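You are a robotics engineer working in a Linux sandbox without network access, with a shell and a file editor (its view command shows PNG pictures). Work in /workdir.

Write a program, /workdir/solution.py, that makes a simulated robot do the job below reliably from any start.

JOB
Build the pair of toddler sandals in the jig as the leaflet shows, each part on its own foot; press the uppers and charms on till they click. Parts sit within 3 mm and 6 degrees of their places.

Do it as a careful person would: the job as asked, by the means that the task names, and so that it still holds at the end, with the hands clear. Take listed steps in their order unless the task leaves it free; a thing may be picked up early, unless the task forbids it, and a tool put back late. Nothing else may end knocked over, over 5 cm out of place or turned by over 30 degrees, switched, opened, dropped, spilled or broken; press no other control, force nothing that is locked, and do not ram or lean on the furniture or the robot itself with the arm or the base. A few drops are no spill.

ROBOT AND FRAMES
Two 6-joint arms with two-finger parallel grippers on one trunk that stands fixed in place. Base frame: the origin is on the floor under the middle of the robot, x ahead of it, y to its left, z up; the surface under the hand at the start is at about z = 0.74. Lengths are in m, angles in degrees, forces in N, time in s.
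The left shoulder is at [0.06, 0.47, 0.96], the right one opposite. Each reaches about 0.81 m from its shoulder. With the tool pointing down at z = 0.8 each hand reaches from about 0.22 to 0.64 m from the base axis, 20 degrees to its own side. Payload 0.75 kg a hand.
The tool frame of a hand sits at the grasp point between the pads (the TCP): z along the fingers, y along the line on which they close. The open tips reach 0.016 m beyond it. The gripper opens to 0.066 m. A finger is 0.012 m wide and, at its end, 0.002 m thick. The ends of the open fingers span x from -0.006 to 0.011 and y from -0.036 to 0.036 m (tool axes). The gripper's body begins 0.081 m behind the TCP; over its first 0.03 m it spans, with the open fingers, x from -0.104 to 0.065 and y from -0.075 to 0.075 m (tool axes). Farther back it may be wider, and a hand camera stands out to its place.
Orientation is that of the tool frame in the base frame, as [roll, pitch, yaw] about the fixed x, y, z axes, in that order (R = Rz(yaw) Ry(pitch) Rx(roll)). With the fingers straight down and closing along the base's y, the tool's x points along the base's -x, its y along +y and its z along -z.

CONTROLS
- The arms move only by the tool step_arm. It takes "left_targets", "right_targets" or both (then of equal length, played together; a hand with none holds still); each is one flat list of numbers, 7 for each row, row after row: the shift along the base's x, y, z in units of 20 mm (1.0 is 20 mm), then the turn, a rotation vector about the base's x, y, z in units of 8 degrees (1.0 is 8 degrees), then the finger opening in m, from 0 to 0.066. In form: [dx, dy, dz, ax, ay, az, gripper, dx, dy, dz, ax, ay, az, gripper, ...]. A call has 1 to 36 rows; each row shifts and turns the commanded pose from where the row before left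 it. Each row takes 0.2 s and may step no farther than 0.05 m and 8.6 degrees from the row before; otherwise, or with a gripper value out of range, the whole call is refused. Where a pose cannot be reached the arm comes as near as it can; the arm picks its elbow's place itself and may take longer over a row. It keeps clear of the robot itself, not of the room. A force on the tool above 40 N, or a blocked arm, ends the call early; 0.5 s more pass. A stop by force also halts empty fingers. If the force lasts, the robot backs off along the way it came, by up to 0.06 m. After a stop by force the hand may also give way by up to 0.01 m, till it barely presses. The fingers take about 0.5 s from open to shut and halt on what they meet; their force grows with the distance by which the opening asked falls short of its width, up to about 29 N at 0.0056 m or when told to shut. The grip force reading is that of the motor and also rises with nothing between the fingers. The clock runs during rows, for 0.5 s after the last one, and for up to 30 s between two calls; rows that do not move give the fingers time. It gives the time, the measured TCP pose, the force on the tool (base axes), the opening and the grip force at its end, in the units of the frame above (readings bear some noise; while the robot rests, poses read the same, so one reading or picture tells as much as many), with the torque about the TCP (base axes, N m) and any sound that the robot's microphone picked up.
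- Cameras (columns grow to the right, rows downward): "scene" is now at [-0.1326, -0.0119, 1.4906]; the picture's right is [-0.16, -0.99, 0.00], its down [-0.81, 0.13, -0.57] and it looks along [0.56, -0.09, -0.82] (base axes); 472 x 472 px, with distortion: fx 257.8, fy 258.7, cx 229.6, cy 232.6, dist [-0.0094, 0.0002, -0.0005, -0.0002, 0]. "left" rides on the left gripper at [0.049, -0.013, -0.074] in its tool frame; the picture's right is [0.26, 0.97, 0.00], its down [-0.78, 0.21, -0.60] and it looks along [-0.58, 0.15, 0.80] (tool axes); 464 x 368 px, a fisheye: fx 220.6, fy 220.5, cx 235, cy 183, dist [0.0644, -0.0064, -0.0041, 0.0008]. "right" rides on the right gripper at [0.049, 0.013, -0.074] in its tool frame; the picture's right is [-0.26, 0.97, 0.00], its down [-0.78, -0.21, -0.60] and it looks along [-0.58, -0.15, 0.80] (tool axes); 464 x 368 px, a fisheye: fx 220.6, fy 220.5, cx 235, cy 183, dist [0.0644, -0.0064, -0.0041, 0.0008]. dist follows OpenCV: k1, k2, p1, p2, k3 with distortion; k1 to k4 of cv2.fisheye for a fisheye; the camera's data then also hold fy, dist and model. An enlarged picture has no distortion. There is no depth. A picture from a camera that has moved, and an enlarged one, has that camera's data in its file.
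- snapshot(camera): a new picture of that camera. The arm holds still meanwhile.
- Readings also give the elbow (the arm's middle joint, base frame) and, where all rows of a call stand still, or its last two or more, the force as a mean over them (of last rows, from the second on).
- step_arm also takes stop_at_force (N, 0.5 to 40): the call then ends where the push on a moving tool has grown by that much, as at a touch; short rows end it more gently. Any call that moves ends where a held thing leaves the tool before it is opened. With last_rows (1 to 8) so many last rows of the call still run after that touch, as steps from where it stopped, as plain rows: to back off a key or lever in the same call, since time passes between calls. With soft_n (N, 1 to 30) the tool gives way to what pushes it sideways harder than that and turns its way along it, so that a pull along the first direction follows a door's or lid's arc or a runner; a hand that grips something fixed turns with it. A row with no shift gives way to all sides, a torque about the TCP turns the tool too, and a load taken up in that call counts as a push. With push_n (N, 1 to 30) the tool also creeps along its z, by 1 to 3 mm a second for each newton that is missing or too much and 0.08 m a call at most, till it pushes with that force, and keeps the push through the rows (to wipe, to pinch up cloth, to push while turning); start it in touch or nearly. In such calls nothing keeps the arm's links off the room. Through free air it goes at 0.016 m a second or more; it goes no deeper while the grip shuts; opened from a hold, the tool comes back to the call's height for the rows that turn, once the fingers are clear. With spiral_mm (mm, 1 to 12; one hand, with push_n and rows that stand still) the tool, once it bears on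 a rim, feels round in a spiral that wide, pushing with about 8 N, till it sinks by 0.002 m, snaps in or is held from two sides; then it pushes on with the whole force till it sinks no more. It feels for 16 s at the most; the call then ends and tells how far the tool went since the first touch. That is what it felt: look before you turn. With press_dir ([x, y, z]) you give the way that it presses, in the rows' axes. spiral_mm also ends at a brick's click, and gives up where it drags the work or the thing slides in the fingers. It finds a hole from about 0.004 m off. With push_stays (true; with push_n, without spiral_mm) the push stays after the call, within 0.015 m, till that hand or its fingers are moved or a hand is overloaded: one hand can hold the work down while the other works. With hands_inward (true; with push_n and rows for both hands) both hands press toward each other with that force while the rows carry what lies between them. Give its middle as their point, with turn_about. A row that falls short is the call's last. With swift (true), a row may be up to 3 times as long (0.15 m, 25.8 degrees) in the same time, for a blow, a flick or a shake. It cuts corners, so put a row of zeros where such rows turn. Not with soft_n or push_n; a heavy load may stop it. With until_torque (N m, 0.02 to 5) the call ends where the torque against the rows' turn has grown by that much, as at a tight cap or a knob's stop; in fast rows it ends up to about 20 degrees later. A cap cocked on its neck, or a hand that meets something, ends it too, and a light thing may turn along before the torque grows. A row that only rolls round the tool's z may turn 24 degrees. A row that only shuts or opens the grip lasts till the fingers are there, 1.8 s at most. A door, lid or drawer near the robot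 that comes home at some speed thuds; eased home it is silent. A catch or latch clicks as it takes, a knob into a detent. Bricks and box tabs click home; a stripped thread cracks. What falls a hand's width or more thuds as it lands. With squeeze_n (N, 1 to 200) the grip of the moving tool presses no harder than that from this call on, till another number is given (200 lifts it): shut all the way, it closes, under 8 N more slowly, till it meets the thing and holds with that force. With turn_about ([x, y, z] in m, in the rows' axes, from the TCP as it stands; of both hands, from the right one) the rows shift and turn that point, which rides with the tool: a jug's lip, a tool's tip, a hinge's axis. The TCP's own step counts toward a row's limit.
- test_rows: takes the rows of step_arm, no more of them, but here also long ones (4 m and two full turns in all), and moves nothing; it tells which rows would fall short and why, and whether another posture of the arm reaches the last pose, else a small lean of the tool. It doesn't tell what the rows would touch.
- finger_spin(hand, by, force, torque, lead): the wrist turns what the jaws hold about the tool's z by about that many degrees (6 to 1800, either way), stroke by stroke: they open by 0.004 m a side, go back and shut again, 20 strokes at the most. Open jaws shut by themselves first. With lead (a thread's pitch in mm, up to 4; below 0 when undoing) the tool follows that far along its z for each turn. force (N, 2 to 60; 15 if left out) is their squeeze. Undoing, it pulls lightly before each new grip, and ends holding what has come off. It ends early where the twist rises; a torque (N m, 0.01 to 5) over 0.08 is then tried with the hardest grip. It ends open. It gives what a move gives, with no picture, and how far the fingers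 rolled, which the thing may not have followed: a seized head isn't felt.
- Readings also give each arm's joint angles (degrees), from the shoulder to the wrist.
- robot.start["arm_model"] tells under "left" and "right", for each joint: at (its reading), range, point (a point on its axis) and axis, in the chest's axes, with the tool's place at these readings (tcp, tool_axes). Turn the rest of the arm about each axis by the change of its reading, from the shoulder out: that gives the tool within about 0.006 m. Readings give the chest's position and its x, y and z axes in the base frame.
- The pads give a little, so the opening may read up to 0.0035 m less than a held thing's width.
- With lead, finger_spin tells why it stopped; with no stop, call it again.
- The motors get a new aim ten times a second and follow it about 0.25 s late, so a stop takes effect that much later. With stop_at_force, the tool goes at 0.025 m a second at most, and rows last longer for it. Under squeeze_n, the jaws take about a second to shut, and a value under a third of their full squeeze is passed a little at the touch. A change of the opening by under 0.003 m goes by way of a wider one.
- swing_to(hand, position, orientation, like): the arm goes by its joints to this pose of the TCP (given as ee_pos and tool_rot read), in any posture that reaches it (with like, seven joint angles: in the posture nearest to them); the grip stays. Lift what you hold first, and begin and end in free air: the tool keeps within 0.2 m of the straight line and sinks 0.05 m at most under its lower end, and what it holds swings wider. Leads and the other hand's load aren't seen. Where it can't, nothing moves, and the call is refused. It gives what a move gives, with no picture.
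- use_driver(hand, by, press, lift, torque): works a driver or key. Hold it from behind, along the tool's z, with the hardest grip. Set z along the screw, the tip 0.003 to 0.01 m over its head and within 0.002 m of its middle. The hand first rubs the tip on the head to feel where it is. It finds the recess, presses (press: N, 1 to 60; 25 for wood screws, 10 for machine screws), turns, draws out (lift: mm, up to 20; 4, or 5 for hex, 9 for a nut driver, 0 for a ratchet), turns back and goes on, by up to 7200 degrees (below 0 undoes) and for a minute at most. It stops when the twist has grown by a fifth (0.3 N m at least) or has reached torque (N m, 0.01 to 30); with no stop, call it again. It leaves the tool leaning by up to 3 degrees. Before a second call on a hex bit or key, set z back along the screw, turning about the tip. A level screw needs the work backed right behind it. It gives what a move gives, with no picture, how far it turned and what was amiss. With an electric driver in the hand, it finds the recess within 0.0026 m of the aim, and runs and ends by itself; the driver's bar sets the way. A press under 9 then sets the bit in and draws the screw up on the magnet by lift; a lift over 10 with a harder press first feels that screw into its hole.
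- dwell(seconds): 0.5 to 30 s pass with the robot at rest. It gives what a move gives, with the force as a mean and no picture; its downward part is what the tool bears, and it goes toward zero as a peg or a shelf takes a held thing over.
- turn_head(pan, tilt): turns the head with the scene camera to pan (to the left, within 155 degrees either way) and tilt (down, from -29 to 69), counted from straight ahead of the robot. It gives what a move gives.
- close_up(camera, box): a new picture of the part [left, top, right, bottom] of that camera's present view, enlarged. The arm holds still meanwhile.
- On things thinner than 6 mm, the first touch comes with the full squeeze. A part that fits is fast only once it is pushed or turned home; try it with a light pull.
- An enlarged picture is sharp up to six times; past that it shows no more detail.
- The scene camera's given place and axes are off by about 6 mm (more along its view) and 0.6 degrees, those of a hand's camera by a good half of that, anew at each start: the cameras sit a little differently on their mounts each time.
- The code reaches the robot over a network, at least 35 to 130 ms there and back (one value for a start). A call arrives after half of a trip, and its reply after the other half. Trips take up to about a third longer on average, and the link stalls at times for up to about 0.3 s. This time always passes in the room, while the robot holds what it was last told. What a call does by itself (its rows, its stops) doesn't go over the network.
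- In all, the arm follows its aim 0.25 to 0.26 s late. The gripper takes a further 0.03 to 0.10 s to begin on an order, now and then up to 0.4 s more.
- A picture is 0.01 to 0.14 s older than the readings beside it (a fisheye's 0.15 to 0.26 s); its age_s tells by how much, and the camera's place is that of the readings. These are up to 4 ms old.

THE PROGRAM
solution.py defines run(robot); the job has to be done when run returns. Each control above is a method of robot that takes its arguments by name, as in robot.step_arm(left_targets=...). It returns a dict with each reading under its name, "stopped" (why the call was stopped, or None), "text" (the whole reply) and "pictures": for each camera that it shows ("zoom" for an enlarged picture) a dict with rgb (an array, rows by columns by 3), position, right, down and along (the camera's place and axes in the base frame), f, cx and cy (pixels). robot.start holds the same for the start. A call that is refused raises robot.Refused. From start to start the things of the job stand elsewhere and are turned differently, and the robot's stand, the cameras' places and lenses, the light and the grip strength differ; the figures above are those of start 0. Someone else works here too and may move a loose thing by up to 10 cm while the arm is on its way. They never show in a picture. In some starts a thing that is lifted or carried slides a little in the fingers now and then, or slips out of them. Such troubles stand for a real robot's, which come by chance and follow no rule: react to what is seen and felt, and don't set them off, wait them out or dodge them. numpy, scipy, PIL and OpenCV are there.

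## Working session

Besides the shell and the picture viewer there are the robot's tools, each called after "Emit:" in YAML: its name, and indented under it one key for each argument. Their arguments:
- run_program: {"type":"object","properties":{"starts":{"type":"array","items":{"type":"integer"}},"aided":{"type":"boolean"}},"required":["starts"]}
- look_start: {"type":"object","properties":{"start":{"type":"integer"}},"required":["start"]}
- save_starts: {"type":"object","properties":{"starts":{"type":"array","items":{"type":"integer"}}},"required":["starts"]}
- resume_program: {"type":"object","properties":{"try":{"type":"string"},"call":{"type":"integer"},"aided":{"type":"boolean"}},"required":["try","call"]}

Start 0 reads:
time: 0.0
left_ee_pos: [0.3269, 0.134, 1.0015]
left_tool_rot: [179.1, -0.7, 179.7]
left_wrist_force: [0.7, -0.6, 0.7]
left_wrist_torque: [0.02, 0.03, 0.0]
left_width: 0.066
left_grasp_force: 0.1
left_joint angles: [51.5, 15.0, 0.0, 81.4, 0.0, 84.8, 51.2]
left_elbow: [0.1439, 0.3642, 1.234]
right_ee_pos: [0.3293, -0.1276, 1.0524]
right_tool_rot: [-179.1, -0.8, -179.7]
right_wrist_force: [0.3, -0.4, -1.1]
right_wrist_torque: [0.0, -0.02, -0.04]
right_width: 0.066
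right_grasp_force: 0.1
right_joint angles: [51.7, 16.2, 0.0, 69.9, 0.2, 95.2, 51.4]
right_elbow: [0.147, -0.3599, 1.232]
chest position: [0.0001, 0.0001, 0.9601]
chest axes: [[1.0, -0.0002, 0.0], [0.0002, 1.0, 0.0], [0.0, 0.0, 1.0]]
head pan, tilt: [-9.1, 55.2]
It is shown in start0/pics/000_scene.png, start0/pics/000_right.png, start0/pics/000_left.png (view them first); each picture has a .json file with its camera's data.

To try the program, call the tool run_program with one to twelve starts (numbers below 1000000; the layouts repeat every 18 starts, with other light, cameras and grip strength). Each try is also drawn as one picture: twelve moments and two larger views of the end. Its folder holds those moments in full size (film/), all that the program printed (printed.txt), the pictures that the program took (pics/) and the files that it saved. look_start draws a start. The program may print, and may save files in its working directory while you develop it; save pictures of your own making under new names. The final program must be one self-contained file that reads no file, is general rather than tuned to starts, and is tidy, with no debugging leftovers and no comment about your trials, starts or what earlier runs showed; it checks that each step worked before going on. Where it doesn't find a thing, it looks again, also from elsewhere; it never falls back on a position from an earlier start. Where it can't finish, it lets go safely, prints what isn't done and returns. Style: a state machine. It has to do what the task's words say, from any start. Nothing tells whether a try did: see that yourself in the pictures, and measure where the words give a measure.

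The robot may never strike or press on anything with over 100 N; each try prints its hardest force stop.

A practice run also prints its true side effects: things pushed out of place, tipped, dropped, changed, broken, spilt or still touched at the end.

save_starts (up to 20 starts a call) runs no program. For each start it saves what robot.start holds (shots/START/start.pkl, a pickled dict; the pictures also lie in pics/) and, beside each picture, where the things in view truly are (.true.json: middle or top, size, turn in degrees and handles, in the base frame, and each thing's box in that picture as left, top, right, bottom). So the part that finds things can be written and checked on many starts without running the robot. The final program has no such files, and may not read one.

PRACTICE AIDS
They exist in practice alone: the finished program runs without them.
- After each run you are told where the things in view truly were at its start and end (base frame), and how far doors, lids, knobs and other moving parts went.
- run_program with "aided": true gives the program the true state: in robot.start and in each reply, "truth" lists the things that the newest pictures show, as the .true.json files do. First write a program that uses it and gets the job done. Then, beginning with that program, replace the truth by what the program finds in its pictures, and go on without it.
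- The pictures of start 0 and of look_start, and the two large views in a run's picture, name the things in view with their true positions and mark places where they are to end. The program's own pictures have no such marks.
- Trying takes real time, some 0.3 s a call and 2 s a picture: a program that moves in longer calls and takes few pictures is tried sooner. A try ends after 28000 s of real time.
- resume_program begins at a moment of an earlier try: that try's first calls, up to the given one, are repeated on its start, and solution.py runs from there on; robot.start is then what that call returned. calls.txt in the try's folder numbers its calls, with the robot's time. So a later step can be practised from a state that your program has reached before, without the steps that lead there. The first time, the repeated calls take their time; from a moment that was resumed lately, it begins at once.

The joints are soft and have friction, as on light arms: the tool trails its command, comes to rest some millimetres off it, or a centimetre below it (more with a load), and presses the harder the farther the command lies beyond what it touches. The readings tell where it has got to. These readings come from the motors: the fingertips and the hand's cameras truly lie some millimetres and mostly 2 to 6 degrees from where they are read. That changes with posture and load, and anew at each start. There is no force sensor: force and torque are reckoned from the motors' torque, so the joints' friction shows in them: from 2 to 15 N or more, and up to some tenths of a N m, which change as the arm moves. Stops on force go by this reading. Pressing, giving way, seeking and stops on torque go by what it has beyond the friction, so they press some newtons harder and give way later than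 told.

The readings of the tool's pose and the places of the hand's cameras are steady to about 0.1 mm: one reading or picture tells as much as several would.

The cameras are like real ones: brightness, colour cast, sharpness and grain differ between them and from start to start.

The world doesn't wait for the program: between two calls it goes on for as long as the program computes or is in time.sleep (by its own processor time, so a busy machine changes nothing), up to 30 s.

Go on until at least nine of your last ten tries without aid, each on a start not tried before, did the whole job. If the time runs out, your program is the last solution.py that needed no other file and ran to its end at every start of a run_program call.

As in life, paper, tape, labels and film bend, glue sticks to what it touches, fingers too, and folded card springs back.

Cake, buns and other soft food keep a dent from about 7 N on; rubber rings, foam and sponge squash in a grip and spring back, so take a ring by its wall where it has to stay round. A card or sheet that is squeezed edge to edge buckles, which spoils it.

```bash
cd /workdir; ls -laR . | head -60; nproc; free -g; python3 -c "import cv2, scipy, numpy; print(cv2.__version__, scipy.__version__, numpy.__version__)"
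```

```text
.:
total 16
drwxr-xr-x  4 agent agent 4096 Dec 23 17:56 .
drwxr-xr-x 22 root  root  4096 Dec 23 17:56 ..
drwxr-xr-x  2 agent agent 4096 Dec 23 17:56 pics
drwxr-xr-x  3 agent agent 4096 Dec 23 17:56 start0

./pics:
total 8
drwxr-xr-x 2 agent agent 4096 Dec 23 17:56 .
drwxr-xr-x 4 agent agent 4096 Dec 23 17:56 ..

./start0:
total 12
drwxr-xr-x 3 agent agent 4096 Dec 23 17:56 .
drwxr-xr-x 4 agent agent 4096 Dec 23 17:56 ..
drwxr-xr-x 2 agent agent 4096 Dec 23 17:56 pics

./start0/pics:
total 856
drwxr-xr-x 2 agent agent   4096 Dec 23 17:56 .
drwxr-xr-x 3 agent agent   4096 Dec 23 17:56 ..
-rw-r--r-- 1 agent agent    274 Jan  1  1970 000_left.json
-rw-r--r-- 1 agent agent 254784 Jan  1  1970 000_left.png
-rw-r--r-- 1 agent agent    275 Jan  1  1970 000_right.json
-rw-r--r-- 1 agent agent 274809 Jan  1  1970 000_right.png
-rw-r--r-- 1 agent agent    281 Jan  1  1970 000_scene.json
-rw-r--r-- 1 agent agent 316640 Jan  1  1970 000_scene.png
2
               total        used        free      shared  buff/cache   available
Mem:               3           0           3           0           0           3
Swap:              0           0           0
4.12.0 1.16.1 2.3.5
```

View /workdir/start0/pics/000_scene.png

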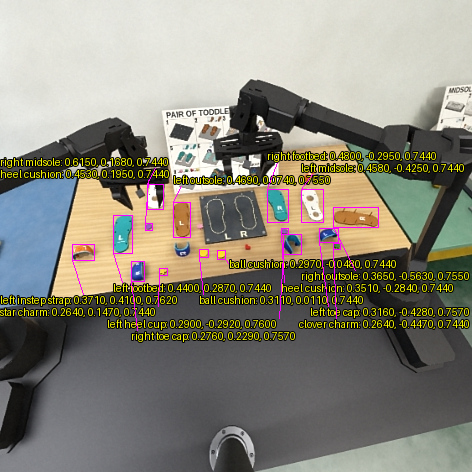

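View /workdir/start0/pics/000_right.png

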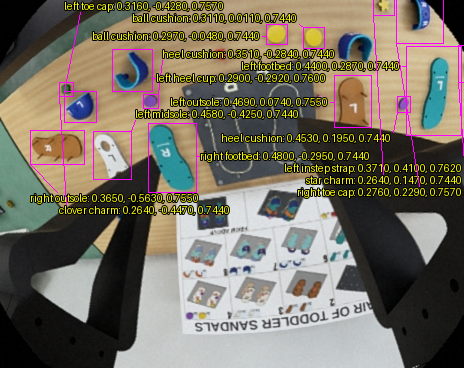

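View /workdir/start0/pics/000_left.png

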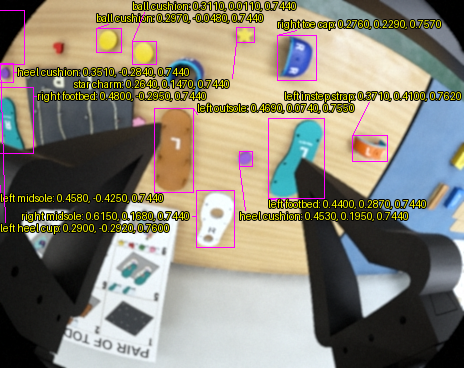

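Emit:
save_starts:
  starts: [0,1,2,3,4,5,6,7,8,9,10,11,12,13,14,15,16,17]

```text
shots/0: start.pkl, pics/000_scene.true.json, pics/000_right.true.json, pics/000_left.true.json
shots/1: start.pkl, pics/000_scene.true.json, pics/000_right.true.json, pics/000_left.true.json
shots/2: start.pkl, pics/000_scene.true.json, pics/000_right.true.json, pics/000_left.true.json
shots/3: start.pkl, pics/000_scene.true.json, pics/000_right.true.json, pics/000_left.true.json
shots/4: start.pkl, pics/000_scene.true.json, pics/000_right.true.json, pics/000_left.true.json
shots/5: start.pkl, pics/000_scene.true.json, pics/000_right.true.json, pics/000_left.true.json
shots/6: start.pkl, pics/000_scene.true.json, pics/000_right.true.json, pics/000_left.true.json
shots/7: start.pkl, pics/000_scene.true.json, pics/000_right.true.json, pics/000_left.true.json
shots/8: start.pkl, pics/000_scene.true.json, pics/000_right.true.json, pics/000_left.true.json
shots/9: start.pkl, pics/000_scene.true.json, pics/000_right.true.json, pics/000_left.true.json
shots/10: start.pkl, pics/000_scene.true.json, pics/000_right.true.json, pics/000_left.true.json
shots/11: start.pkl, pics/000_scene.true.json, pics/000_right.true.json, pics/000_left.true.json
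shots/12: start.pkl, pics/000_scene.true.json, pics/000_right.true.json, pics/000_left.true.json
shots/13: start.pkl, pics/000_scene.true.json, pics/000_right.true.json, pics/000_left.true.json
shots/14: start.pkl, pics/000_scene.true.json, pics/000_right.true.json, pics/000_left.true.json
shots/15: start.pkl, pics/000_scene.true.json, pics/000_right.true.json, pics/000_left.true.json
shots/16: start.pkl, pics/000_scene.true.json, pics/000_right.true.json, pics/000_left.true.json
shots/17: start.pkl, pics/000_scene.true.json, pics/000_right.true.json, pics/000_left.true.json
```

```bash
cd /workdir; cat start0/pics/*.json; ls -R shots | head -40; pip list 2>/dev/null
```

```text
{"position": [0.2798, 0.1202, 1.0758], "right": [-0.2516, 0.9677, 0.0178], "down": [0.7841, 0.193, 0.5899], "along": [0.5674, 0.1624, -0.8074], "f": 220.6, "cx": 235.0, "cy": 183.0, "fy": 220.5, "dist": [0.0644, -0.0064, -0.0041, 0.0008], "model": "fisheye", "age_s": 0.223}{"position": [0.2823, -0.1134, 1.1276], "right": [0.251, 0.9678, -0.0194], "down": [0.7855, -0.1918, 0.5884], "along": [0.5658, -0.163, -0.8083], "f": 220.6, "cx": 235.0, "cy": 183.0, "fy": 220.5, "dist": [0.0644, -0.0064, -0.0041, 0.0008], "model": "fisheye", "age_s": 0.21}{"position": [-0.1326, -0.0119, 1.4906], "right": [-0.1588, -0.9873, 0.0], "down": [-0.8103, 0.1303, -0.5713], "along": [0.5641, -0.0907, -0.8207], "f": 257.8, "cx": 229.6, "cy": 232.6, "fy": 258.7, "dist": [-0.0094, 0.0002, -0.0005, -0.0002, 0], "model": "radial", "age_s": 0.121}shots:
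0
1
10
11
12
13
14
15
16
17
2
3
4
5
6
7
8
9

shots/0:
pics
start.pkl

shots/0/pics:
000_left.json
000_left.png
000_left.true.json
000_right.json
000_right.png
000_right.true.json
000_scene.json
000_scene.png
000_scene.true.json

shots/1:
pics
start.pkl

shots/1/pics:
```

```bash
cd /workdir; python3 -c "
import json,pickle
for c in ['scene']:
    d=json.load(open(f'shots/0/pics/000_{c}.true.json'))
    print(type(d))
    for t in (d if isinstance(d,list) else d.items()): print(t)
s=pickle.load(open('shots/0/start.pkl','rb'))
for k,v in s.items():
    if k!='pictures': print(k, v)
print(s['pictures'].keys(), s['pictures']['left'].keys())
from PIL import Image
im=Image.open('shots/0/pics/000_scene.png'); im.crop((40,90,420,310)).resize((1520,880),Image.LANCZOS).save('/tmp/a.png')
"
```

```text
<class 'dict'>
('time_s', 0.0)
('things', [{'name': 'left outsole', 'centre': [0.469, 0.074, 0.755], 'size': [0.063, 0.159, 0.03], 'yaw': -89.0, 'tilt': 0, 'foot_top_z': [0.74, 0.77], 'box': [173, 202, 190, 237]}, {'name': 'left midsole', 'centre': [0.458, -0.425, 0.744], 'size': [0.063, 0.159, 0.008], 'yaw': -94.0, 'tilt': 0, 'foot_top_z': [0.74, 0.748], 'box': [301, 189, 323, 222]}, {'name': 'left footbed', 'centre': [0.44, 0.287, 0.744], 'size': [0.063, 0.159, 0.008], 'yaw': -90.0, 'tilt': 0, 'foot_top_z': [0.74, 0.748], 'box': [113, 215, 132, 253]}, {'name': 'heel cushion', 'centre': [0.453, 0.195, 0.744], 'size': [0.022, 0.026, 0.008], 'yaw': 61.0, 'tilt': 0, 'foot_top_z': [0.74, 0.748], 'box': [145, 223, 152, 230]}, {'name': 'ball cushion', 'centre': [0.297, -0.048, 0.744], 'size': [0.027, 0.029, 0.008], 'yaw': -149.0, 'tilt': 0, 'foot_top_z': [0.74, 0.748], 'box': [217, 250, 225, 259]}, {'name': 'right outsole', 'centre': [0.365, -0.563, 0.755], 'size': [0.063, 0.159, 0.03],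 'yaw': -19.0, 'tilt': 0, 'foot_top_z': [0.74, 0.77], 'box': [333, 207, 378, 227]}, {'name': 'right midsole', 'centre': [0.615, 0.168, 0.744], 'size': [0.063, 0.159, 0.008], 'yaw': 86.0, 'tilt': 0, 'foot_top_z': [0.74, 0.748], 'box': [147, 184, 163, 209]}, {'name': 'right footbed', 'centre': [0.48, -0.295, 0.744], 'size': [0.063, 0.159, 0.008], 'yaw': -92.0, 'tilt': 0, 'foot_top_z': [0.74, 0.748], 'box': [267, 189, 288, 222]}, {'name': 'heel cushion', 'centre': [0.351, -0.284, 0.744], 'size': [0.022, 0.026, 0.008], 'yaw': -2.0, 'tilt': 0, 'foot_top_z': [0.74, 0.748], 'box': [281, 228, 288, 234]}, {'name': 'ball cushion', 'centre': [0.311, 0.011, 0.744], 'size': [0.027, 0.029, 0.008], 'yaw': 110.0, 'tilt': 0, 'foot_top_z': [0.74, 0.748], 'box': [199, 249, 208, 257]}, {'name': 'left toe cap', 'centre': [0.316, -0.428, 0.757], 'size': [0.062, 0.04, 0.034], 'yaw': -82.0, 'tilt': 0, 'foot_top_z': [0.74, 0.774], 'box': [319, 228, 338, 242]}, {'name': 'clover charm', 'centre': [0.264, -0.447, 0.744], 'size': [0.019, 0.019, 0.008], 'yaw': 156.0, 'tilt': 0, 'foot_top_z': [0.74, 0.748], 'box': [333, 243, 340, 249]}, {'name': 'left instep strap', 'centre': [0.371, 0.41, 0.762], 'size': [0.062, 0.024, 0.045], 'yaw': 98.0, 'tilt': 0, 'foot_top_z': [0.74, 0.785], 'box': [72, 244, 94, 260]}, {'name': 'star charm', 'centre': [0.264, 0.147, 0.744], 'size': [0.022, 0.021, 0.008], 'yaw': -43.0, 'tilt': 0, 'foot_top_z': [0.74, 0.748], 'box': [159, 268, 167, 275]}, {'name': 'left heel cup', 'centre': [0.29, -0.292, 0.76], 'size': [0.051, 0.052, 0.04], 'yaw': 110.0, 'tilt': 0, 'foot_top_z': [0.74, 0.78], 'box': [283, 234, 301, 254]}, {'name': 'right toe cap', 'centre': [0.276, 0.229, 0.757], 'size': [0.062, 0.04, 0.034], 'yaw': 2.0, 'tilt': 0, 'foot_top_z': [0.74, 0.774], 'box': [131, 261, 144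, 281]}])
stopped None
text time: 0.0
left_ee_pos: [0.3269, 0.134, 1.0015]
left_tool_rot: [179.1, -0.7, 179.7]
left_wrist_force: [0.7, -0.6, 0.7]
left_wrist_torque: [0.02, 0.03, 0.0]
left_width: 0.066
left_grasp_force: 0.1
left_joint angles: [51.5, 15.0, 0.0, 81.4, 0.0, 84.8, 51.2]
left_elbow: [0.1439, 0.3642, 1.234]
right_ee_pos: [0.3293, -0.1276, 1.0524]
right_tool_rot: [-179.1, -0.8, -179.7]
right_wrist_force: [0.3, -0.4, -1.1]
right_wrist_torque: [0.0, -0.02, -0.04]
right_width: 0.066
right_grasp_force: 0.1
right_joint angles: [51.7, 16.2, 0.0, 69.9, 0.2, 95.2, 51.4]
right_elbow: [0.147, -0.3599, 1.232]
chest position: [0.0001, 0.0001, 0.9601]
chest axes: [[1.0, -0.0002, 0.0], [0.0002, 1.0, 0.0], [0.0, 0.0, 1.0]]
head pan, tilt: [-9.1, 55.2]
time 0.0
left_ee_pos [0.3269, 0.134, 1.0015]
left_tool_rot [179.1, -0.7, 179.7]
left_wrist_force [0.7, -0.6, 0.7]
left_wrist_torque [0.02, 0.03, 0.0]
left_width 0.066
left_grasp_force 0.1
left_joint angles [51.5, 15.0, 0.0, 81.4, 0.0, 84.8, 51.2]
left_elbow [0.1439, 0.3642, 1.234]
right_ee_pos [0.3293, -0.1276, 1.0524]
right_tool_rot [-179.1, -0.8, -179.7]
right_wrist_force [0.3, -0.4, -1.1]
right_wrist_torque [0.0, -0.02, -0.04]
right_width 0.066
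right_grasp_force 0.1
right_joint angles [51.7, 16.2, 0.0, 69.9, 0.2, 95.2, 51.4]
right_elbow [0.147, -0.3599, 1.232]
chest position [0.0001, 0.0001, 0.9601]
chest axes [[1.0, -0.0002, 0.0], [0.0002, 1.0, 0.0], [0.0, 0.0, 1.0]]
head pan, tilt [-9.1, 55.2]
arm_model {'left': {'at': [51.52, 14.97, 0.0, 81.39, 0.02, 84.85, 51.21], 'range': [[-175.0, 175.0], [-104.0, 70.0], [0.0, 0.0], [2.0, 178.0], [-175.0, 175.0], [-105.0, 126.0], [-175.0, 175.0]], 'point': [[0.06, 0.47, -0.048], [0.06, 0.47, 0.0], [0.06, 0.47, 0.0], [0.144, 0.3643, 0.2744], [0.2677, 0.2087, 0.2523], [0.3296, 0.1309, 0.2412], [0.3282, 0.1326, 0.1365]], 'axis': [[0.0, 0.0, -1.0], [0.7828, 0.6223, 0.0], [0.0, 0.0, 0.0], [0.7828, 0.6223, 0.0], [-0.6185, 0.778, 0.1107], [0.7828, 0.6223, -0.0003], [0.0133, -0.0163, 0.9998]], 'slides': [False, False, False, False, False, False, False], 'tcp': [0.327, 0.1342, 0.0415], 'tool_axes': [[-0.9999, 0.0043, 0.0126], [0.0045, 0.9999, 0.0162], [-0.0125, 0.0163, -0.9998]]}, 'right': {'at': [51.75, 16.15, 0.0, 69.89, 0.16, 95.18, 51.42], 'range': [[-175.0, 175.0], [-104.0, 70.0], [0.0, 0.0], [2.0, 178.0], [-175.0, 175.0], [-105.0, 126.0], [-175.0, 175.0]], 'point': [[0.06, -0.47, -0.0481], [0.06, -0.47, 0.0], [0.06, -0.47, 0.0], [0.1471, -0.3595, 0.2716], [0.2706, -0.2029, 0.2854], [0.3324, -0.1245, 0.2923], [0.3308, -0.1261, 0.1876]], 'axis': [[0.0, 0.0, 1.0], [-0.7853, 0.6191, 0.0], [0.0, 0.0, 0.0], [-0.7853, 0.6191, 0.0], [0.6177, 0.7834, 0.069], [-0.7854, 0.619, 0.0028], [-0.0154, -0.0151, -0.9998]], 'slides': [False, False, False, False, False, False, False], 'tcp': [0.3294, -0.1275, 0.0926], 'tool_axes': [[-0.9999, -0.0049, 0.0147], [-0.0052, 0.9999, -0.015], [-0.0146, -0.0151, -0.9998]]}}
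dict_keys(['scene', 'right', 'left']) dict_keys(['position', 'right', 'down', 'along', 'f', 'cx', 'cy', 'fy', 'dist', 'model', 'age_s', 'rgb'])
```

View /tmp/a.png

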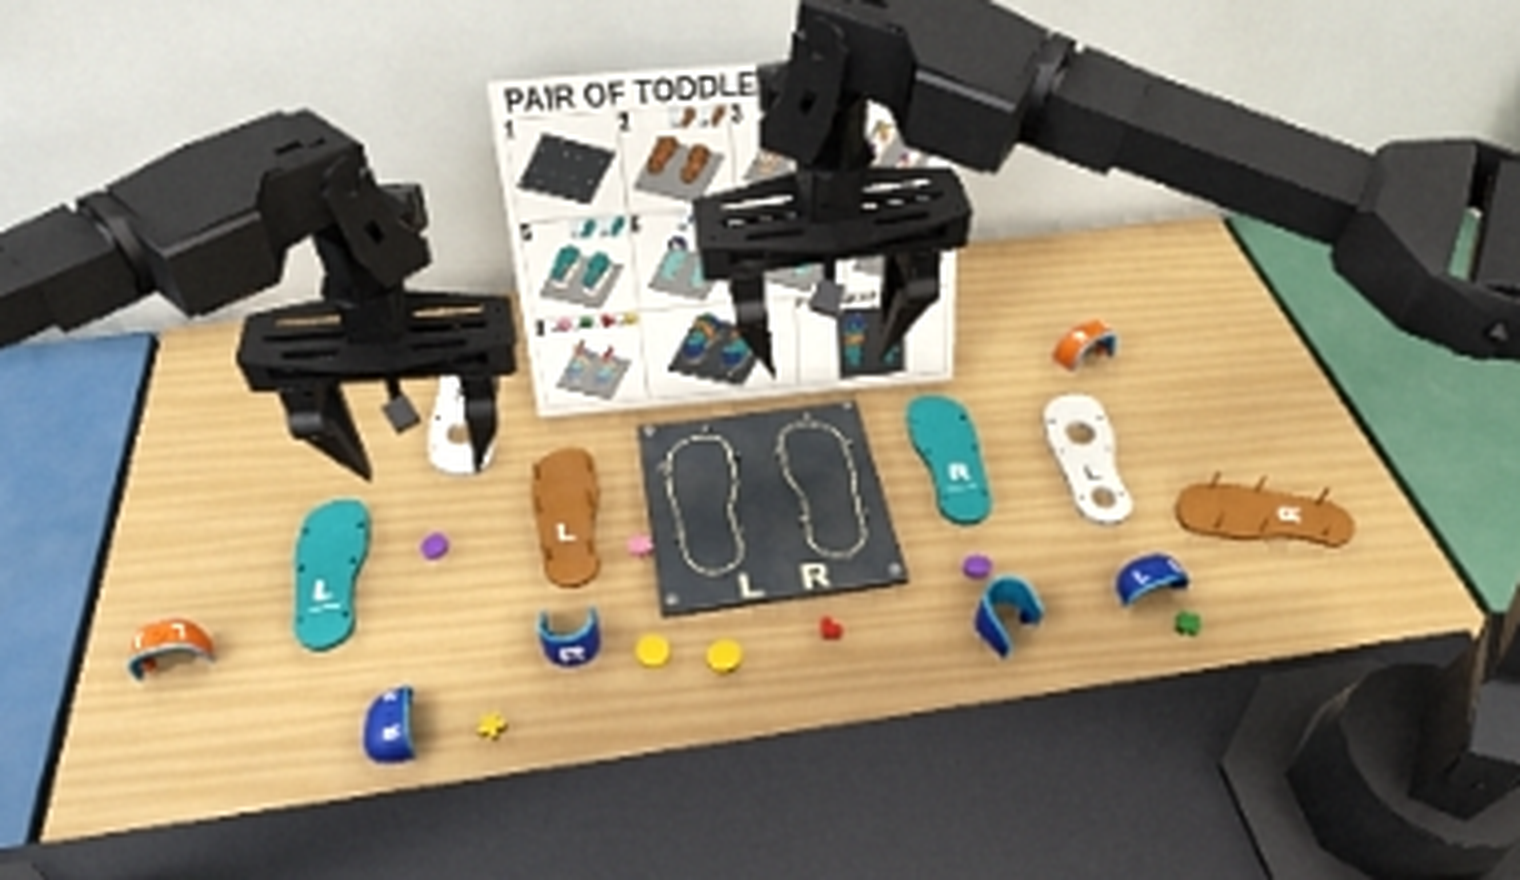

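```bash
cd /workdir; python3 -c "
from PIL import Image
W=Image.new('RGB',(472*3,330*3))
for k in range(2):
  for i in range(9):
    im=Image.open(f'shots/{i+9*k}/pics/000_scene.png').crop((0,50,472,380))
    W.paste(im,((i%3)*472,(i//3)*330))
  W.save(f'/tmp/a{k}.png')
import json,collections
names=collections.Counter()
for i in range(18):
  seen={}
  for c in ['scene','left','right']:
    d=json.load(open(f'shots/{i}/pics/000_{c}.true.json'))
    for t in d['things']:
      seen[(t['name'],tuple(t['centre']))]=t
  print(i,len(seen), [k for k in d.keys()])
  for k,t in seen.items(): names[(k[0],tuple(t['size']))]+=1
for k,v in sorted(names.items()): print(k,v)
"
```

```text
0 16 ['time_s', 'things']
1 16 ['time_s', 'things']
2 16 ['time_s', 'things']
3 16 ['time_s', 'things']
4 16 ['time_s', 'things']
5 16 ['time_s', 'things']
6 16 ['time_s', 'things']
7 16 ['time_s', 'things']
8 16 ['time_s', 'things']
9 16 ['time_s', 'things']
10 16 ['time_s', 'things']
11 16 ['time_s', 'things']
12 16 ['time_s', 'things']
13 16 ['time_s', 'things']
14 16 ['time_s', 'things']
15 16 ['time_s', 'things']
16 16 ['time_s', 'things']
17 16 ['time_s', 'things']
('ball cushion', (0.027, 0.029, 0.008)) 36
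('clover charm', (0.019, 0.019, 0.008)) 17
('flower charm', (0.022, 0.019, 0.008)) 1
('heel cushion', (0.022, 0.026, 0.008)) 36
('left footbed', (0.063, 0.159, 0.008)) 18
('left heel cup', (0.051, 0.052, 0.04)) 18
('left instep strap', (0.062, 0.024, 0.045)) 18
('left midsole', (0.063, 0.159, 0.008)) 18
('left outsole', (0.063, 0.159, 0.03)) 18
('left toe cap', (0.062, 0.04, 0.034)) 18
('right footbed', (0.063, 0.159, 0.008)) 18
('right midsole', (0.063, 0.159, 0.008)) 18
('right outsole', (0.063, 0.159, 0.03)) 18
('right toe cap', (0.062, 0.04, 0.034)) 18
('star charm', (0.022, 0.021, 0.008)) 18
```

View /tmp/a0.png

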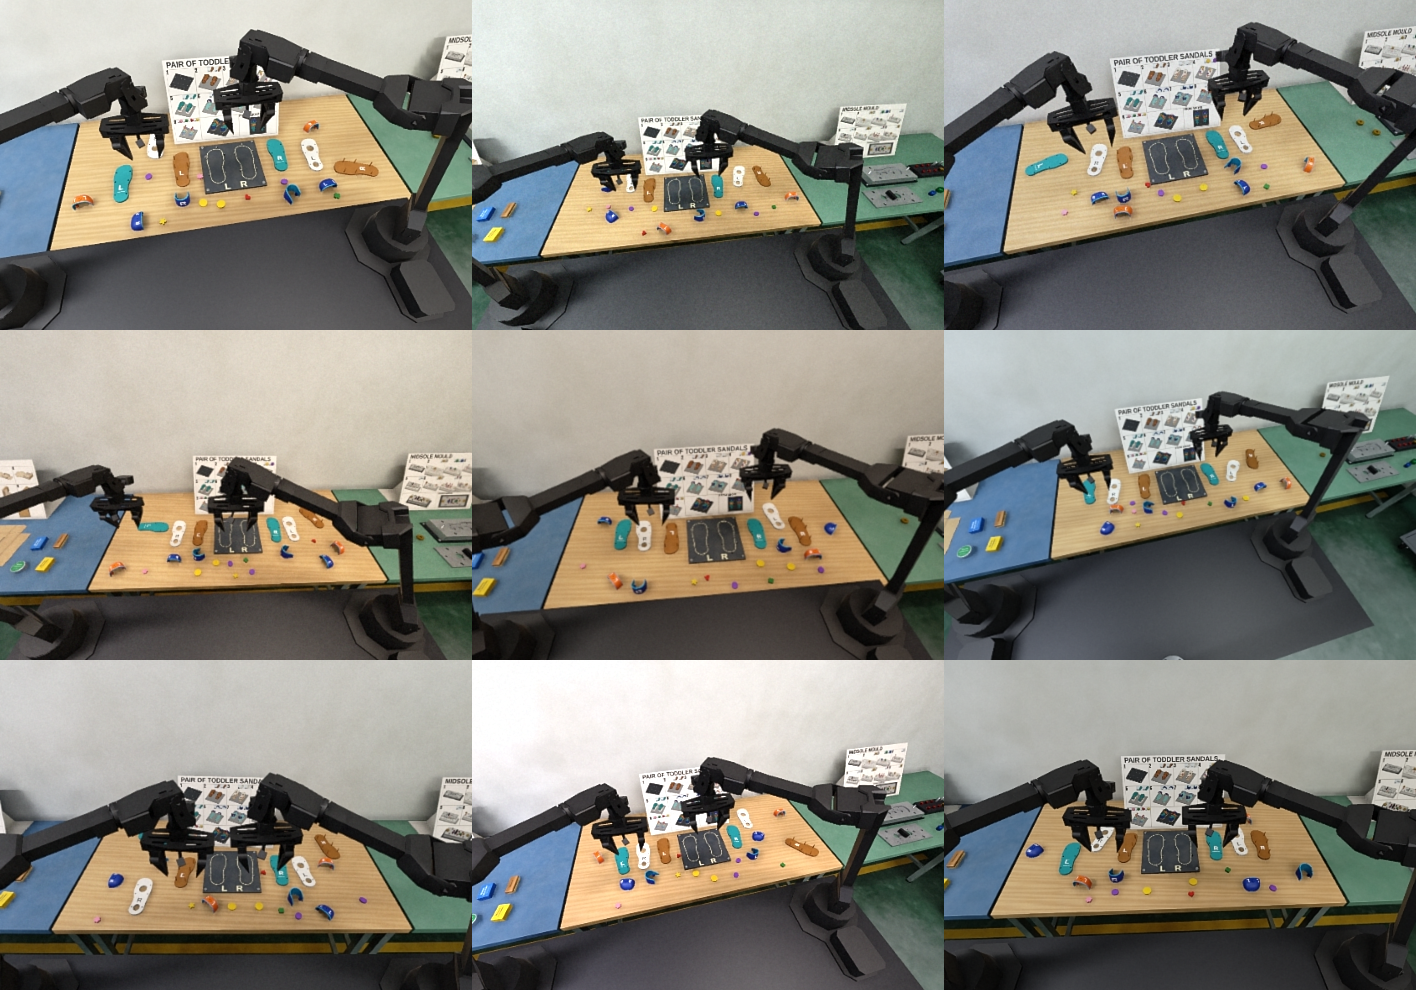

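View /tmp/a1.png

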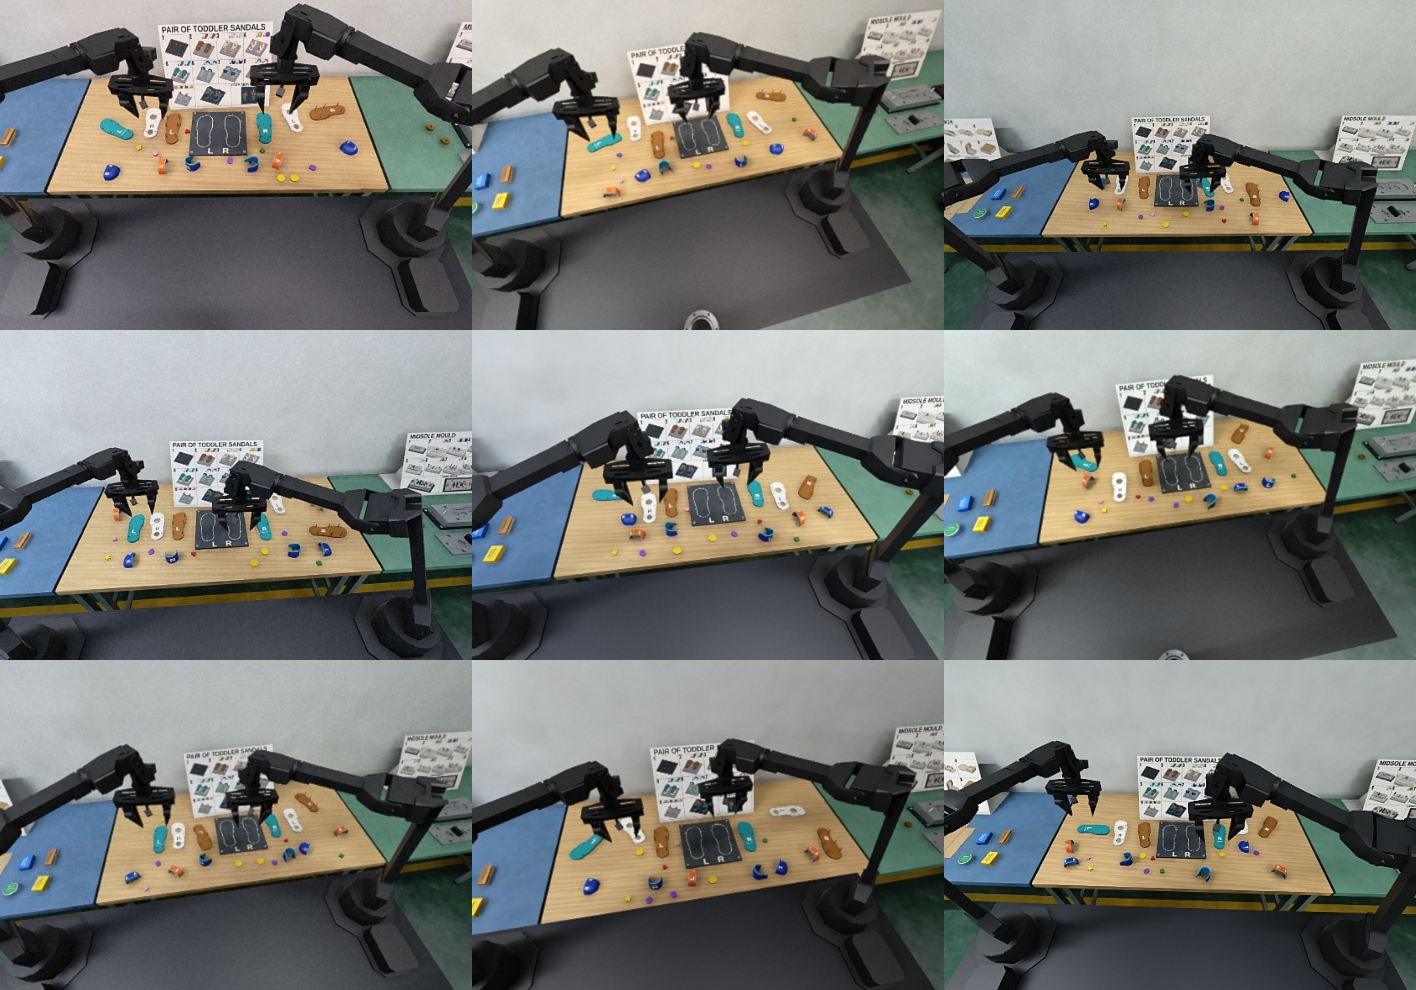

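```bash
cd /workdir; cat > solution.py <<'EOF'
import numpy as np
def run(robot):
    print(robot.start.keys())
    print(robot.start.get('truth'))
    L=[-0.5,1.5,0.3,0,0,0,0.066]*10
    R=[-0.5,-1.5,0.1,0,0,0,0.066]*10
    r=robot.step_arm(left_targets=L,right_targets=R)
    print(r['text']); print(r.keys(), r['pictures'].keys())
    r=robot.snapshot(camera='scene')
    print(r['text'])
    for box in [[160,100,285,200],[160,105,220,165],[220,105,280,165],[165,140,225,200],[220,140,280,200],[190,180,275,255],[60,170,200,290],[255,160,390,270]]:
        r=robot.close_up(camera='scene',box=box)
        print(r['text']); print({k:v for k,v in r['pictures']['zoom'].items() if k!='rgb'}, r['pictures']['zoom']['rgb'].shape)
    print(r.get('truth'))
EOF
```

```text
(no output)
```

Emit:
run_program:
  starts: [0]
  aided: true

```text
start 0: the program ran to its end; ended at 3 s after 10 calls; force stops 0; side effects: none; picture: runs/002_start0/film.png
truly, at the start (base frame, m): left outsole middle [0.469, 0.074, 0.755], turned -89.0 degrees; left midsole middle [0.458, -0.425, 0.744], turned -94.0 degrees; left footbed middle [0.44, 0.287, 0.744], turned -90.0 degrees; heel cushion middle [0.453, 0.195, 0.744], turned 61.0 degrees; ball cushion middle [0.297, -0.048, 0.744], turned -149.0 degrees; right outsole middle [0.365, -0.563, 0.755], turned -19.0 degrees; right midsole middle [0.615, 0.168, 0.744], turned 86.0 degrees; right footbed middle [0.48, -0.295, 0.744], turned -92.0 degrees; heel cushion middle [0.351, -0.284, 0.744], turned -2.0 degrees; ball cushion middle [0.311, 0.011, 0.744], turned 110.0 degrees; left toe cap middle [0.316, -0.428, 0.757], turned -82.0 degrees; clover charm middle [0.264, -0.447, 0.744], turned 156.0 degrees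; left instep strap middle [0.371, 0.41, 0.762], turned 98.0 degrees; star charm middle [0.264, 0.147, 0.744], turned -43.0 degrees; left heel cup middle [0.29, -0.292, 0.76], turned 110.0 degrees; right toe cap middle [0.276, 0.229, 0.757], turned 2.0 degrees
truly, at the end (base frame, m): left outsole middle [0.469, 0.074, 0.755], turned -89.0 degrees; left midsole middle [0.458, -0.425, 0.744], turned -94.0 degrees; left footbed middle [0.44, 0.287, 0.744], turned -90.0 degrees; heel cushion middle [0.453, 0.195, 0.744], turned 61.0 degrees; ball cushion middle [0.297, -0.048, 0.744], turned -149.0 degrees; right outsole middle [0.365, -0.563, 0.755], turned -19.0 degrees; right midsole middle [0.615, 0.168, 0.744], turned 86.0 degrees; right footbed middle [0.48, -0.295, 0.744], turned -92.0 degrees; heel cushion middle [0.351, -0.284, 0.744], turned -2.0 degrees; ball cushion middle [0.311, 0.011, 0.744], turned 110.0 degrees; left toe cap middle [0.316, -0.428, 0.757], turned -82.0 degrees; clover charm middle [0.264, -0.447, 0.744], turned 156.0 degrees; left instep strap middle [0.371, 0.41, 0.762], turned 98.0 degrees; star charm middle [0.264, 0.147, 0.744], turned -43.0 degrees; left heel cup middle [0.29, -0.292, 0.76], turned 110.0 degrees; right toe cap middle [0.276, 0.229, 0.757], turned 2.0 degrees
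t': array([-0.1586, -0.9873,  0.    ]), 'down': array([-0.8103,  0.1301, -0.5713]), 'along': array([ 0.5641, -0.0906, -0.8207]), 'f': 896.9, 'cx': -88.5, 'cy': 296.9, 'age_s': 0.124} (472, 472, 3)
[{'name': 'left outsole', 'centre': [0.469, 0.074, 0.755], 'size': [0.063, 0.159, 0.03], 'yaw': -89.0, 'tilt': 0, 'foot_top_z': [0.74, 0.77]}, {'name': 'left midsole', 'centre': [0.458, -0.425, 0.744], 'size': [0.063, 0.159, 0.008], 'yaw': -94.0, 'tilt': 0, 'foot_top_z': [0.74, 0.748]}, {'name': 'left footbed', 'centre': [0.44, 0.287, 0.744], 'size': [0.063, 0.159, 0.008], 'yaw': -90.0, 'tilt': 0, 'foot_top_z': [0.74, 0.748]}, {'name': 'heel cushion', 'centre': [0.453, 0.195, 0.744], 'size': [0.022, 0.026, 0.008], 'yaw': 61.0, 'tilt': 0, 'foot_top_z': [0.74, 0.748]}, {'name': 'ball cushion', 'centre': [0.297, -0.048, 0.744], 'size': [0.027, 0.029, 0.008], 'yaw': -149.0, 'tilt': 0, 'foot_top_z': [0.74, 0.748]}, {'name': 'right outsole', 'centre': [0.365, -0.563, 0.755], 'size': [0.063, 0.159, 0.03], 'yaw': -19.0, 'tilt': 0, 'foot_top_z': [0.74, 0.77]}, {'name': 'right midsole', 'centre': [0.615, 0.168, 0.744], 'size': [0.063, 0.159, 0.008], 'yaw': 86.0, 'tilt': 0, 'foot_top_z': [0.74, 0.748]}, {'name': 'right footbed', 'centre': [0.48, -0.295, 0.744], 'size': [0.063, 0.159, 0.008], 'yaw': -92.0, 'tilt': 0, 'foot_top_z': [0.74, 0.748]}, {'name': 'heel cushion', 'centre': [0.351, -0.284, 0.744], 'size': [0.022, 0.026, 0.008], 'yaw': -2.0, 'tilt': 0, 'foot_top_z': [0.74, 0.748]}, {'name': 'ball cushion', 'centre': [0.311, 0.011, 0.744], 'size': [0.027, 0.029, 0.008], 'yaw': 110.0, 'tilt': 0, 'foot_top_z': [0.74, 0.748]}, {'name': 'left toe cap', 'centre': [0.316, -0.428, 0.757], 'size': [0.062, 0.04, 0.034], 'yaw': -82.0, 'tilt': 0, 'foot_top_z': [0.74, 0.774]}, {'name': 'clover charm',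 'centre': [0.264, -0.447, 0.744], 'size': [0.019, 0.019, 0.008], 'yaw': 156.0, 'tilt': 0, 'foot_top_z': [0.74, 0.748]}, {'name': 'left instep strap', 'centre': [0.371, 0.41, 0.762], 'size': [0.062, 0.024, 0.045], 'yaw': 98.0, 'tilt': 0, 'foot_top_z': [0.74, 0.785]}, {'name': 'star charm', 'centre': [0.264, 0.147, 0.744], 'size': [0.022, 0.021, 0.008], 'yaw': -43.0, 'tilt': 0, 'foot_top_z': [0.74, 0.748]}, {'name': 'left heel cup', 'centre': [0.29, -0.292, 0.76], 'size': [0.051, 0.052, 0.04], 'yaw': 110.0, 'tilt': 0, 'foot_top_z': [0.74, 0.78]}, {'name': 'right toe cap', 'centre': [0.276, 0.229, 0.757], 'size': [0.062, 0.04, 0.034], 'yaw': 2.0, 'tilt': 0, 'foot_top_z': [0.74, 0.774]}]
```

```bash
cd /workdir; ls -R runs/002_start0; cut -c1-400 runs/002_start0/printed.txt | head -80; cat runs/002_start0/calls.txt
```

```text
runs/002_start0:
calls.txt
film
film.png
pics
printed.txt
solution.py

runs/002_start0/film:
00_0s.png
01_0s.png
02_0s.png
03_3s.png
04_3s.png
05_3s.png
06_3s.png
07_3s.png
08_3s.png
09_3s.png
10_3s.png
11_3s.png

runs/002_start0/pics:
000_left.json
000_left.png
000_right.json
000_right.png
000_scene.json
000_scene.png
002_scene.json
002_scene.png
003_zoom.json
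003_zoom.png
004_zoom.json
004_zoom.png
005_zoom.json
005_zoom.png
006_zoom.json
006_zoom.png
007_zoom.json
007_zoom.png
008_zoom.json
008_zoom.png
009_zoom.json
009_zoom.png
010_zoom.json
010_zoom.png
dict_keys(['stopped', 'text', 'time', 'left_ee_pos', 'left_tool_rot', 'left_wrist_force', 'left_wrist_torque', 'left_width', 'left_grasp_force', 'left_joint angles', 'left_elbow', 'right_ee_pos', 'right_tool_rot', 'right_wrist_force', 'right_wrist_torque', 'right_width', 'right_grasp_force', 'right_joint angles', 'right_elbow', 'chest position', 'chest axes', 'head pan, tilt', 'truth', 'pictures',
[{'name': 'left outsole', 'centre': [0.469, 0.074, 0.755], 'size': [0.063, 0.159, 0.03], 'yaw': -89.0, 'tilt': 0, 'foot_top_z': [0.74, 0.77]}, {'name': 'left midsole', 'centre': [0.458, -0.425, 0.744], 'size': [0.063, 0.159, 0.008], 'yaw': -94.0, 'tilt': 0, 'foot_top_z': [0.74, 0.748]}, {'name': 'left footbed', 'centre': [0.44, 0.287, 0.744], 'size': [0.063, 0.159, 0.008], 'yaw': -90.0, 'tilt': 0,
time: 2.6
left_ee_pos: [0.2283, 0.4321, 1.0684]
left_tool_rot: [180.0, -0.4, 179.9]
left_wrist_force: [1.0, -1.1, 1.0]
left_wrist_torque: [0.0, -0.04, 0.05]
left_width: 0.066
left_grasp_force: 0.0
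left_joint angles: [12.6, -35.3, 0.0, 119.8, 0.1, 95.9, 12.5]
left_elbow: [-0.0619, 0.4971, 1.2391]
right_ee_pos: [0.2302, -0.4232, 1.0797]
right_tool_rot: [-180.0, -0.7, -179.7]
right_wrist_force: [2.6, 1.4, 1.0]
right_wrist_torque: [0.05, -0.04, -0.03]
right_width: 0.066
right_grasp_force: 0.0
right_joint angles: [15.2, -34.1, 0.0, 116.9, 0.2, 97.9, 14.9]
right_elbow: [-0.0551, -0.501, 1.2419]
left joints allow a turn about the tool's z of: [180.0, -160.0]
right joints allow a turn about the tool's z of: [160.0, -190.0]
chest position: [0.0001, 0.0001, 0.9601]
chest axes: [[1.0, 0.0, 0.0], [0.0, 1.0, 0.0], [0.0, 0.0, 1.0]]
head pan, tilt: [-9.1, 55.2]
dict_keys(['stopped', 'text', 'time', 'left_ee_pos', 'left_tool_rot', 'left_wrist_force', 'left_wrist_torque', 'left_width', 'left_grasp_force', 'left_joint angles', 'left_elbow', 'right_ee_pos', 'right_tool_rot', 'right_wrist_force', 'right_wrist_torque', 'right_width', 'right_grasp_force', 'right_joint angles', 'right_elbow', "left joints allow a turn about the tool's z of", "right joints allow 
taken
3.77 times; it has an f, cx and cy of its own
{'position': array([-0.1326, -0.0119,  1.4906]), 'right': array([-0.1586, -0.9873,  0.    ]), 'down': array([-0.8103,  0.1302, -0.5713]), 'along': array([ 0.5641, -0.0906, -0.8207]), 'f': 971.3, 'cx': 262.6, 'cy': 546.5, 'age_s': 0.098} (472, 472, 3)
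7.85 times; it has an f, cx and cy of its own
{'position': array([-0.1326, -0.0119,  1.4906]), 'right': array([-0.1586, -0.9873,  0.    ]), 'down': array([-0.8103,  0.1301, -0.5713]), 'along': array([ 0.5641, -0.0906, -0.8207]), 'f': 2022.6, 'cx': 546.9, 'cy': 999.9, 'age_s': 0.102} (472, 472, 3)
7.86 times; it has an f, cx and cy of its own
{'position': array([-0.1326, -0.0119,  1.4906]), 'right': array([-0.1586, -0.9873,  0.    ]), 'down': array([-0.8103,  0.1301, -0.5713]), 'along': array([ 0.5641, -0.0906, -0.8207]), 'f': 2025.5, 'cx': 75.1, 'cy': 1000.9, 'age_s': 0.095} (472, 472, 3)
7.86 times; it has an f, cx and cy of its own
{'position': array([-0.1326, -0.0119,  1.4906]), 'right': array([-0.1586, -0.9873,  0.    ]), 'down': array([-0.8103,  0.1301, -0.5713]), 'along': array([ 0.5641, -0.0906, -0.8207]), 'f': 2025.5, 'cx': 508.2, 'cy': 726.4, 'age_s': 0.12} (472, 472, 3)
7.87 times; it has an f, cx and cy of its own
{'position': array([-0.1326, -0.0119,  1.4906]), 'right': array([-0.1586, -0.9873,  0.    ]), 'down': array([-0.8103,  0.1301, -0.5713]), 'along': array([ 0.5641, -0.0906, -0.8207]), 'f': 2028.2, 'cx': 75.2, 'cy': 727.0, 'age_s': 0.123} (472, 472, 3)
5.55 times; it has an f, cx and cy of its own
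{'position': array([-0.1326, -0.0119,  1.4906]), 'right': array([-0.1586, -0.9873,  0.    ]), 'down': array([-0.8103,  0.1301, -0.5713]), 'along': array([ 0.5641, -0.0906, -0.8207]), 'f': 1431.6, 'cx': 219.8, 'cy': 319.5, 'age_s': 0.127} (472, 472, 3)
3.35 times; it has an f, cx and cy of its own
{'position': array([-0.1326, -0.0119,  1.4906]), 'right': array([-0.1586, -0.9873,  0.    ]), 'down': array([-0.8103,  0.1301, -0.5713]), 'along': array([ 0.5641, -0.0906, -0.8207]), 'f': 864.7, 'cx': 571.2, 'cy': 244.5, 'age_s': 0.121} (472, 472, 3)
3.48 times; it has an f, cx and cy of its own
{'position': array([-0.1326, -0.0119,  1.4906]), 'right': array([-0.1586, -0.9873,  0.    ]), 'down': array([-0.8103,  0.1301, -0.5713]), 'along': array([ 0.5641, -0.0906, -0.8207]), 'f': 896.9, 'cx': -88.5, 'cy': 296.9, 'age_s': 0.124} (472, 472, 3)
[{'name': 'left outsole', 'centre': [0.469, 0.074, 0.755], 'size': [0.063, 0.159, 0.03], 'yaw': -89.0, 'tilt': 0, 'foot_top_z': [0.74, 0.77]}, {'name': 'left midsole', 'centre': [0.458, -0.425, 0.744], 'size': [0.063, 0.159, 0.008], 'yaw': -94.0, 'tilt': 0, 'foot_top_z': [0.74, 0.748]}, {'name': 'left footbed', 'centre': [0.44, 0.287, 0.744], 'size': [0.063, 0.159, 0.008], 'yaw': -90.0, 'tilt': 0,
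1 2.6 s step_arm
2 2.6 s snapshot
3 2.7 s close_up
4 2.8 s close_up
5 2.8 s close_up
6 3.1 s close_up
7 3.2 s close_up
8 3.3 s close_up
9 3.3 s close_up
10 3.4 s close_up
```

View /workdir/runs/002_start0/film.png

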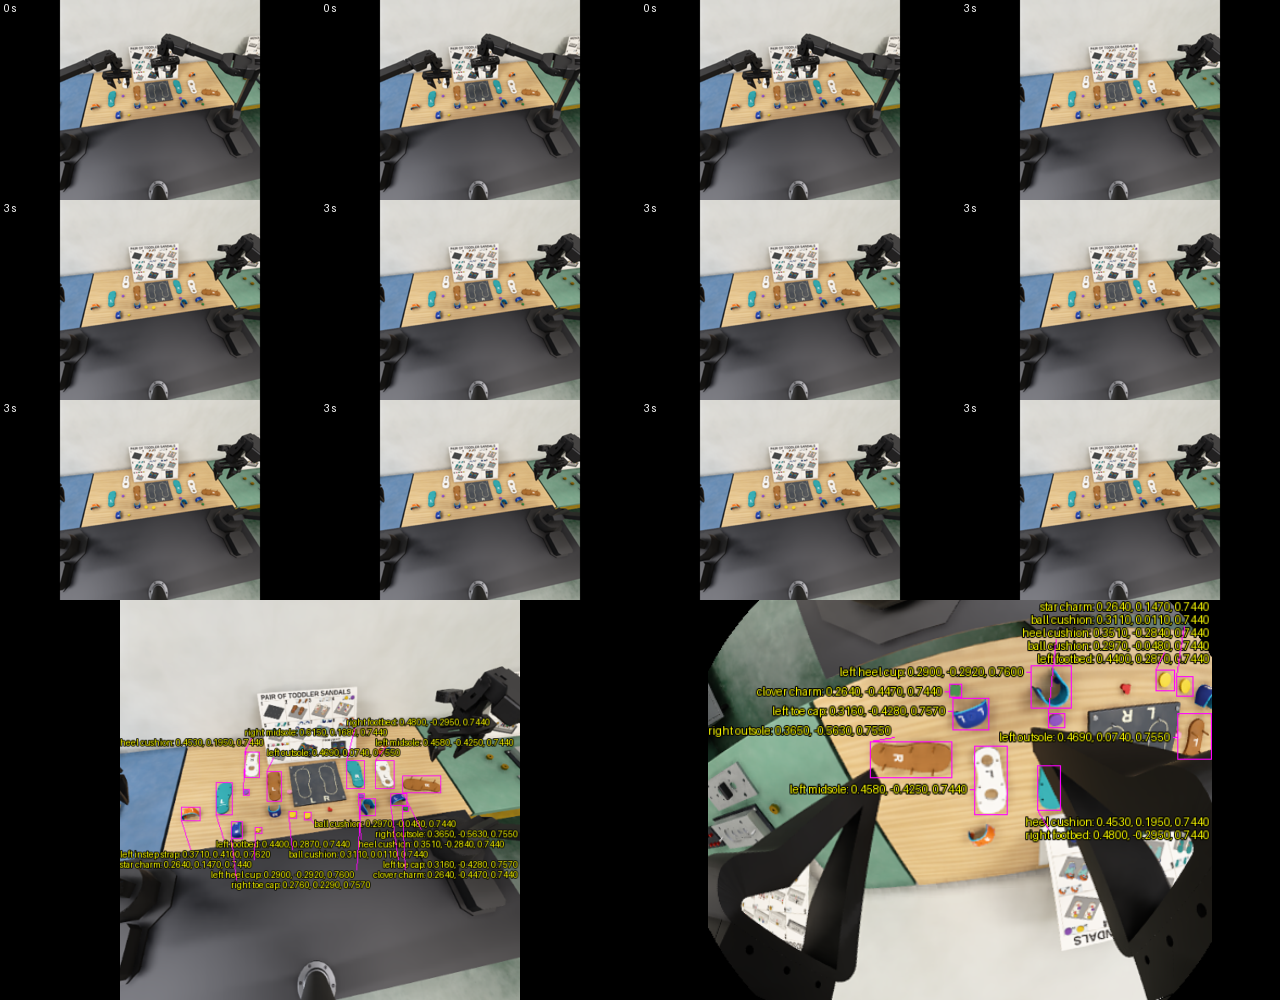

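```bash
cd /workdir/runs/002_start0/pics; python3 -c "
from PIL import Image
W=Image.new('RGB',(1400,1400))
for k,i in enumerate([4,5,6,7]):
    W.paste(Image.open(f'{i:03d}_zoom.png').resize((700,700),Image.LANCZOS),((k%2)*700,(k//2)*700))
W.save('/tmp/a0.png')
for k,i in enumerate([3,8,9,10]):
    W.paste(Image.open(f'{i:03d}_zoom.png').resize((700,700),Image.LANCZOS),((k%2)*700,(k//2)*700))
W.save('/tmp/a1.png')
"
```

```text
(no output)
```

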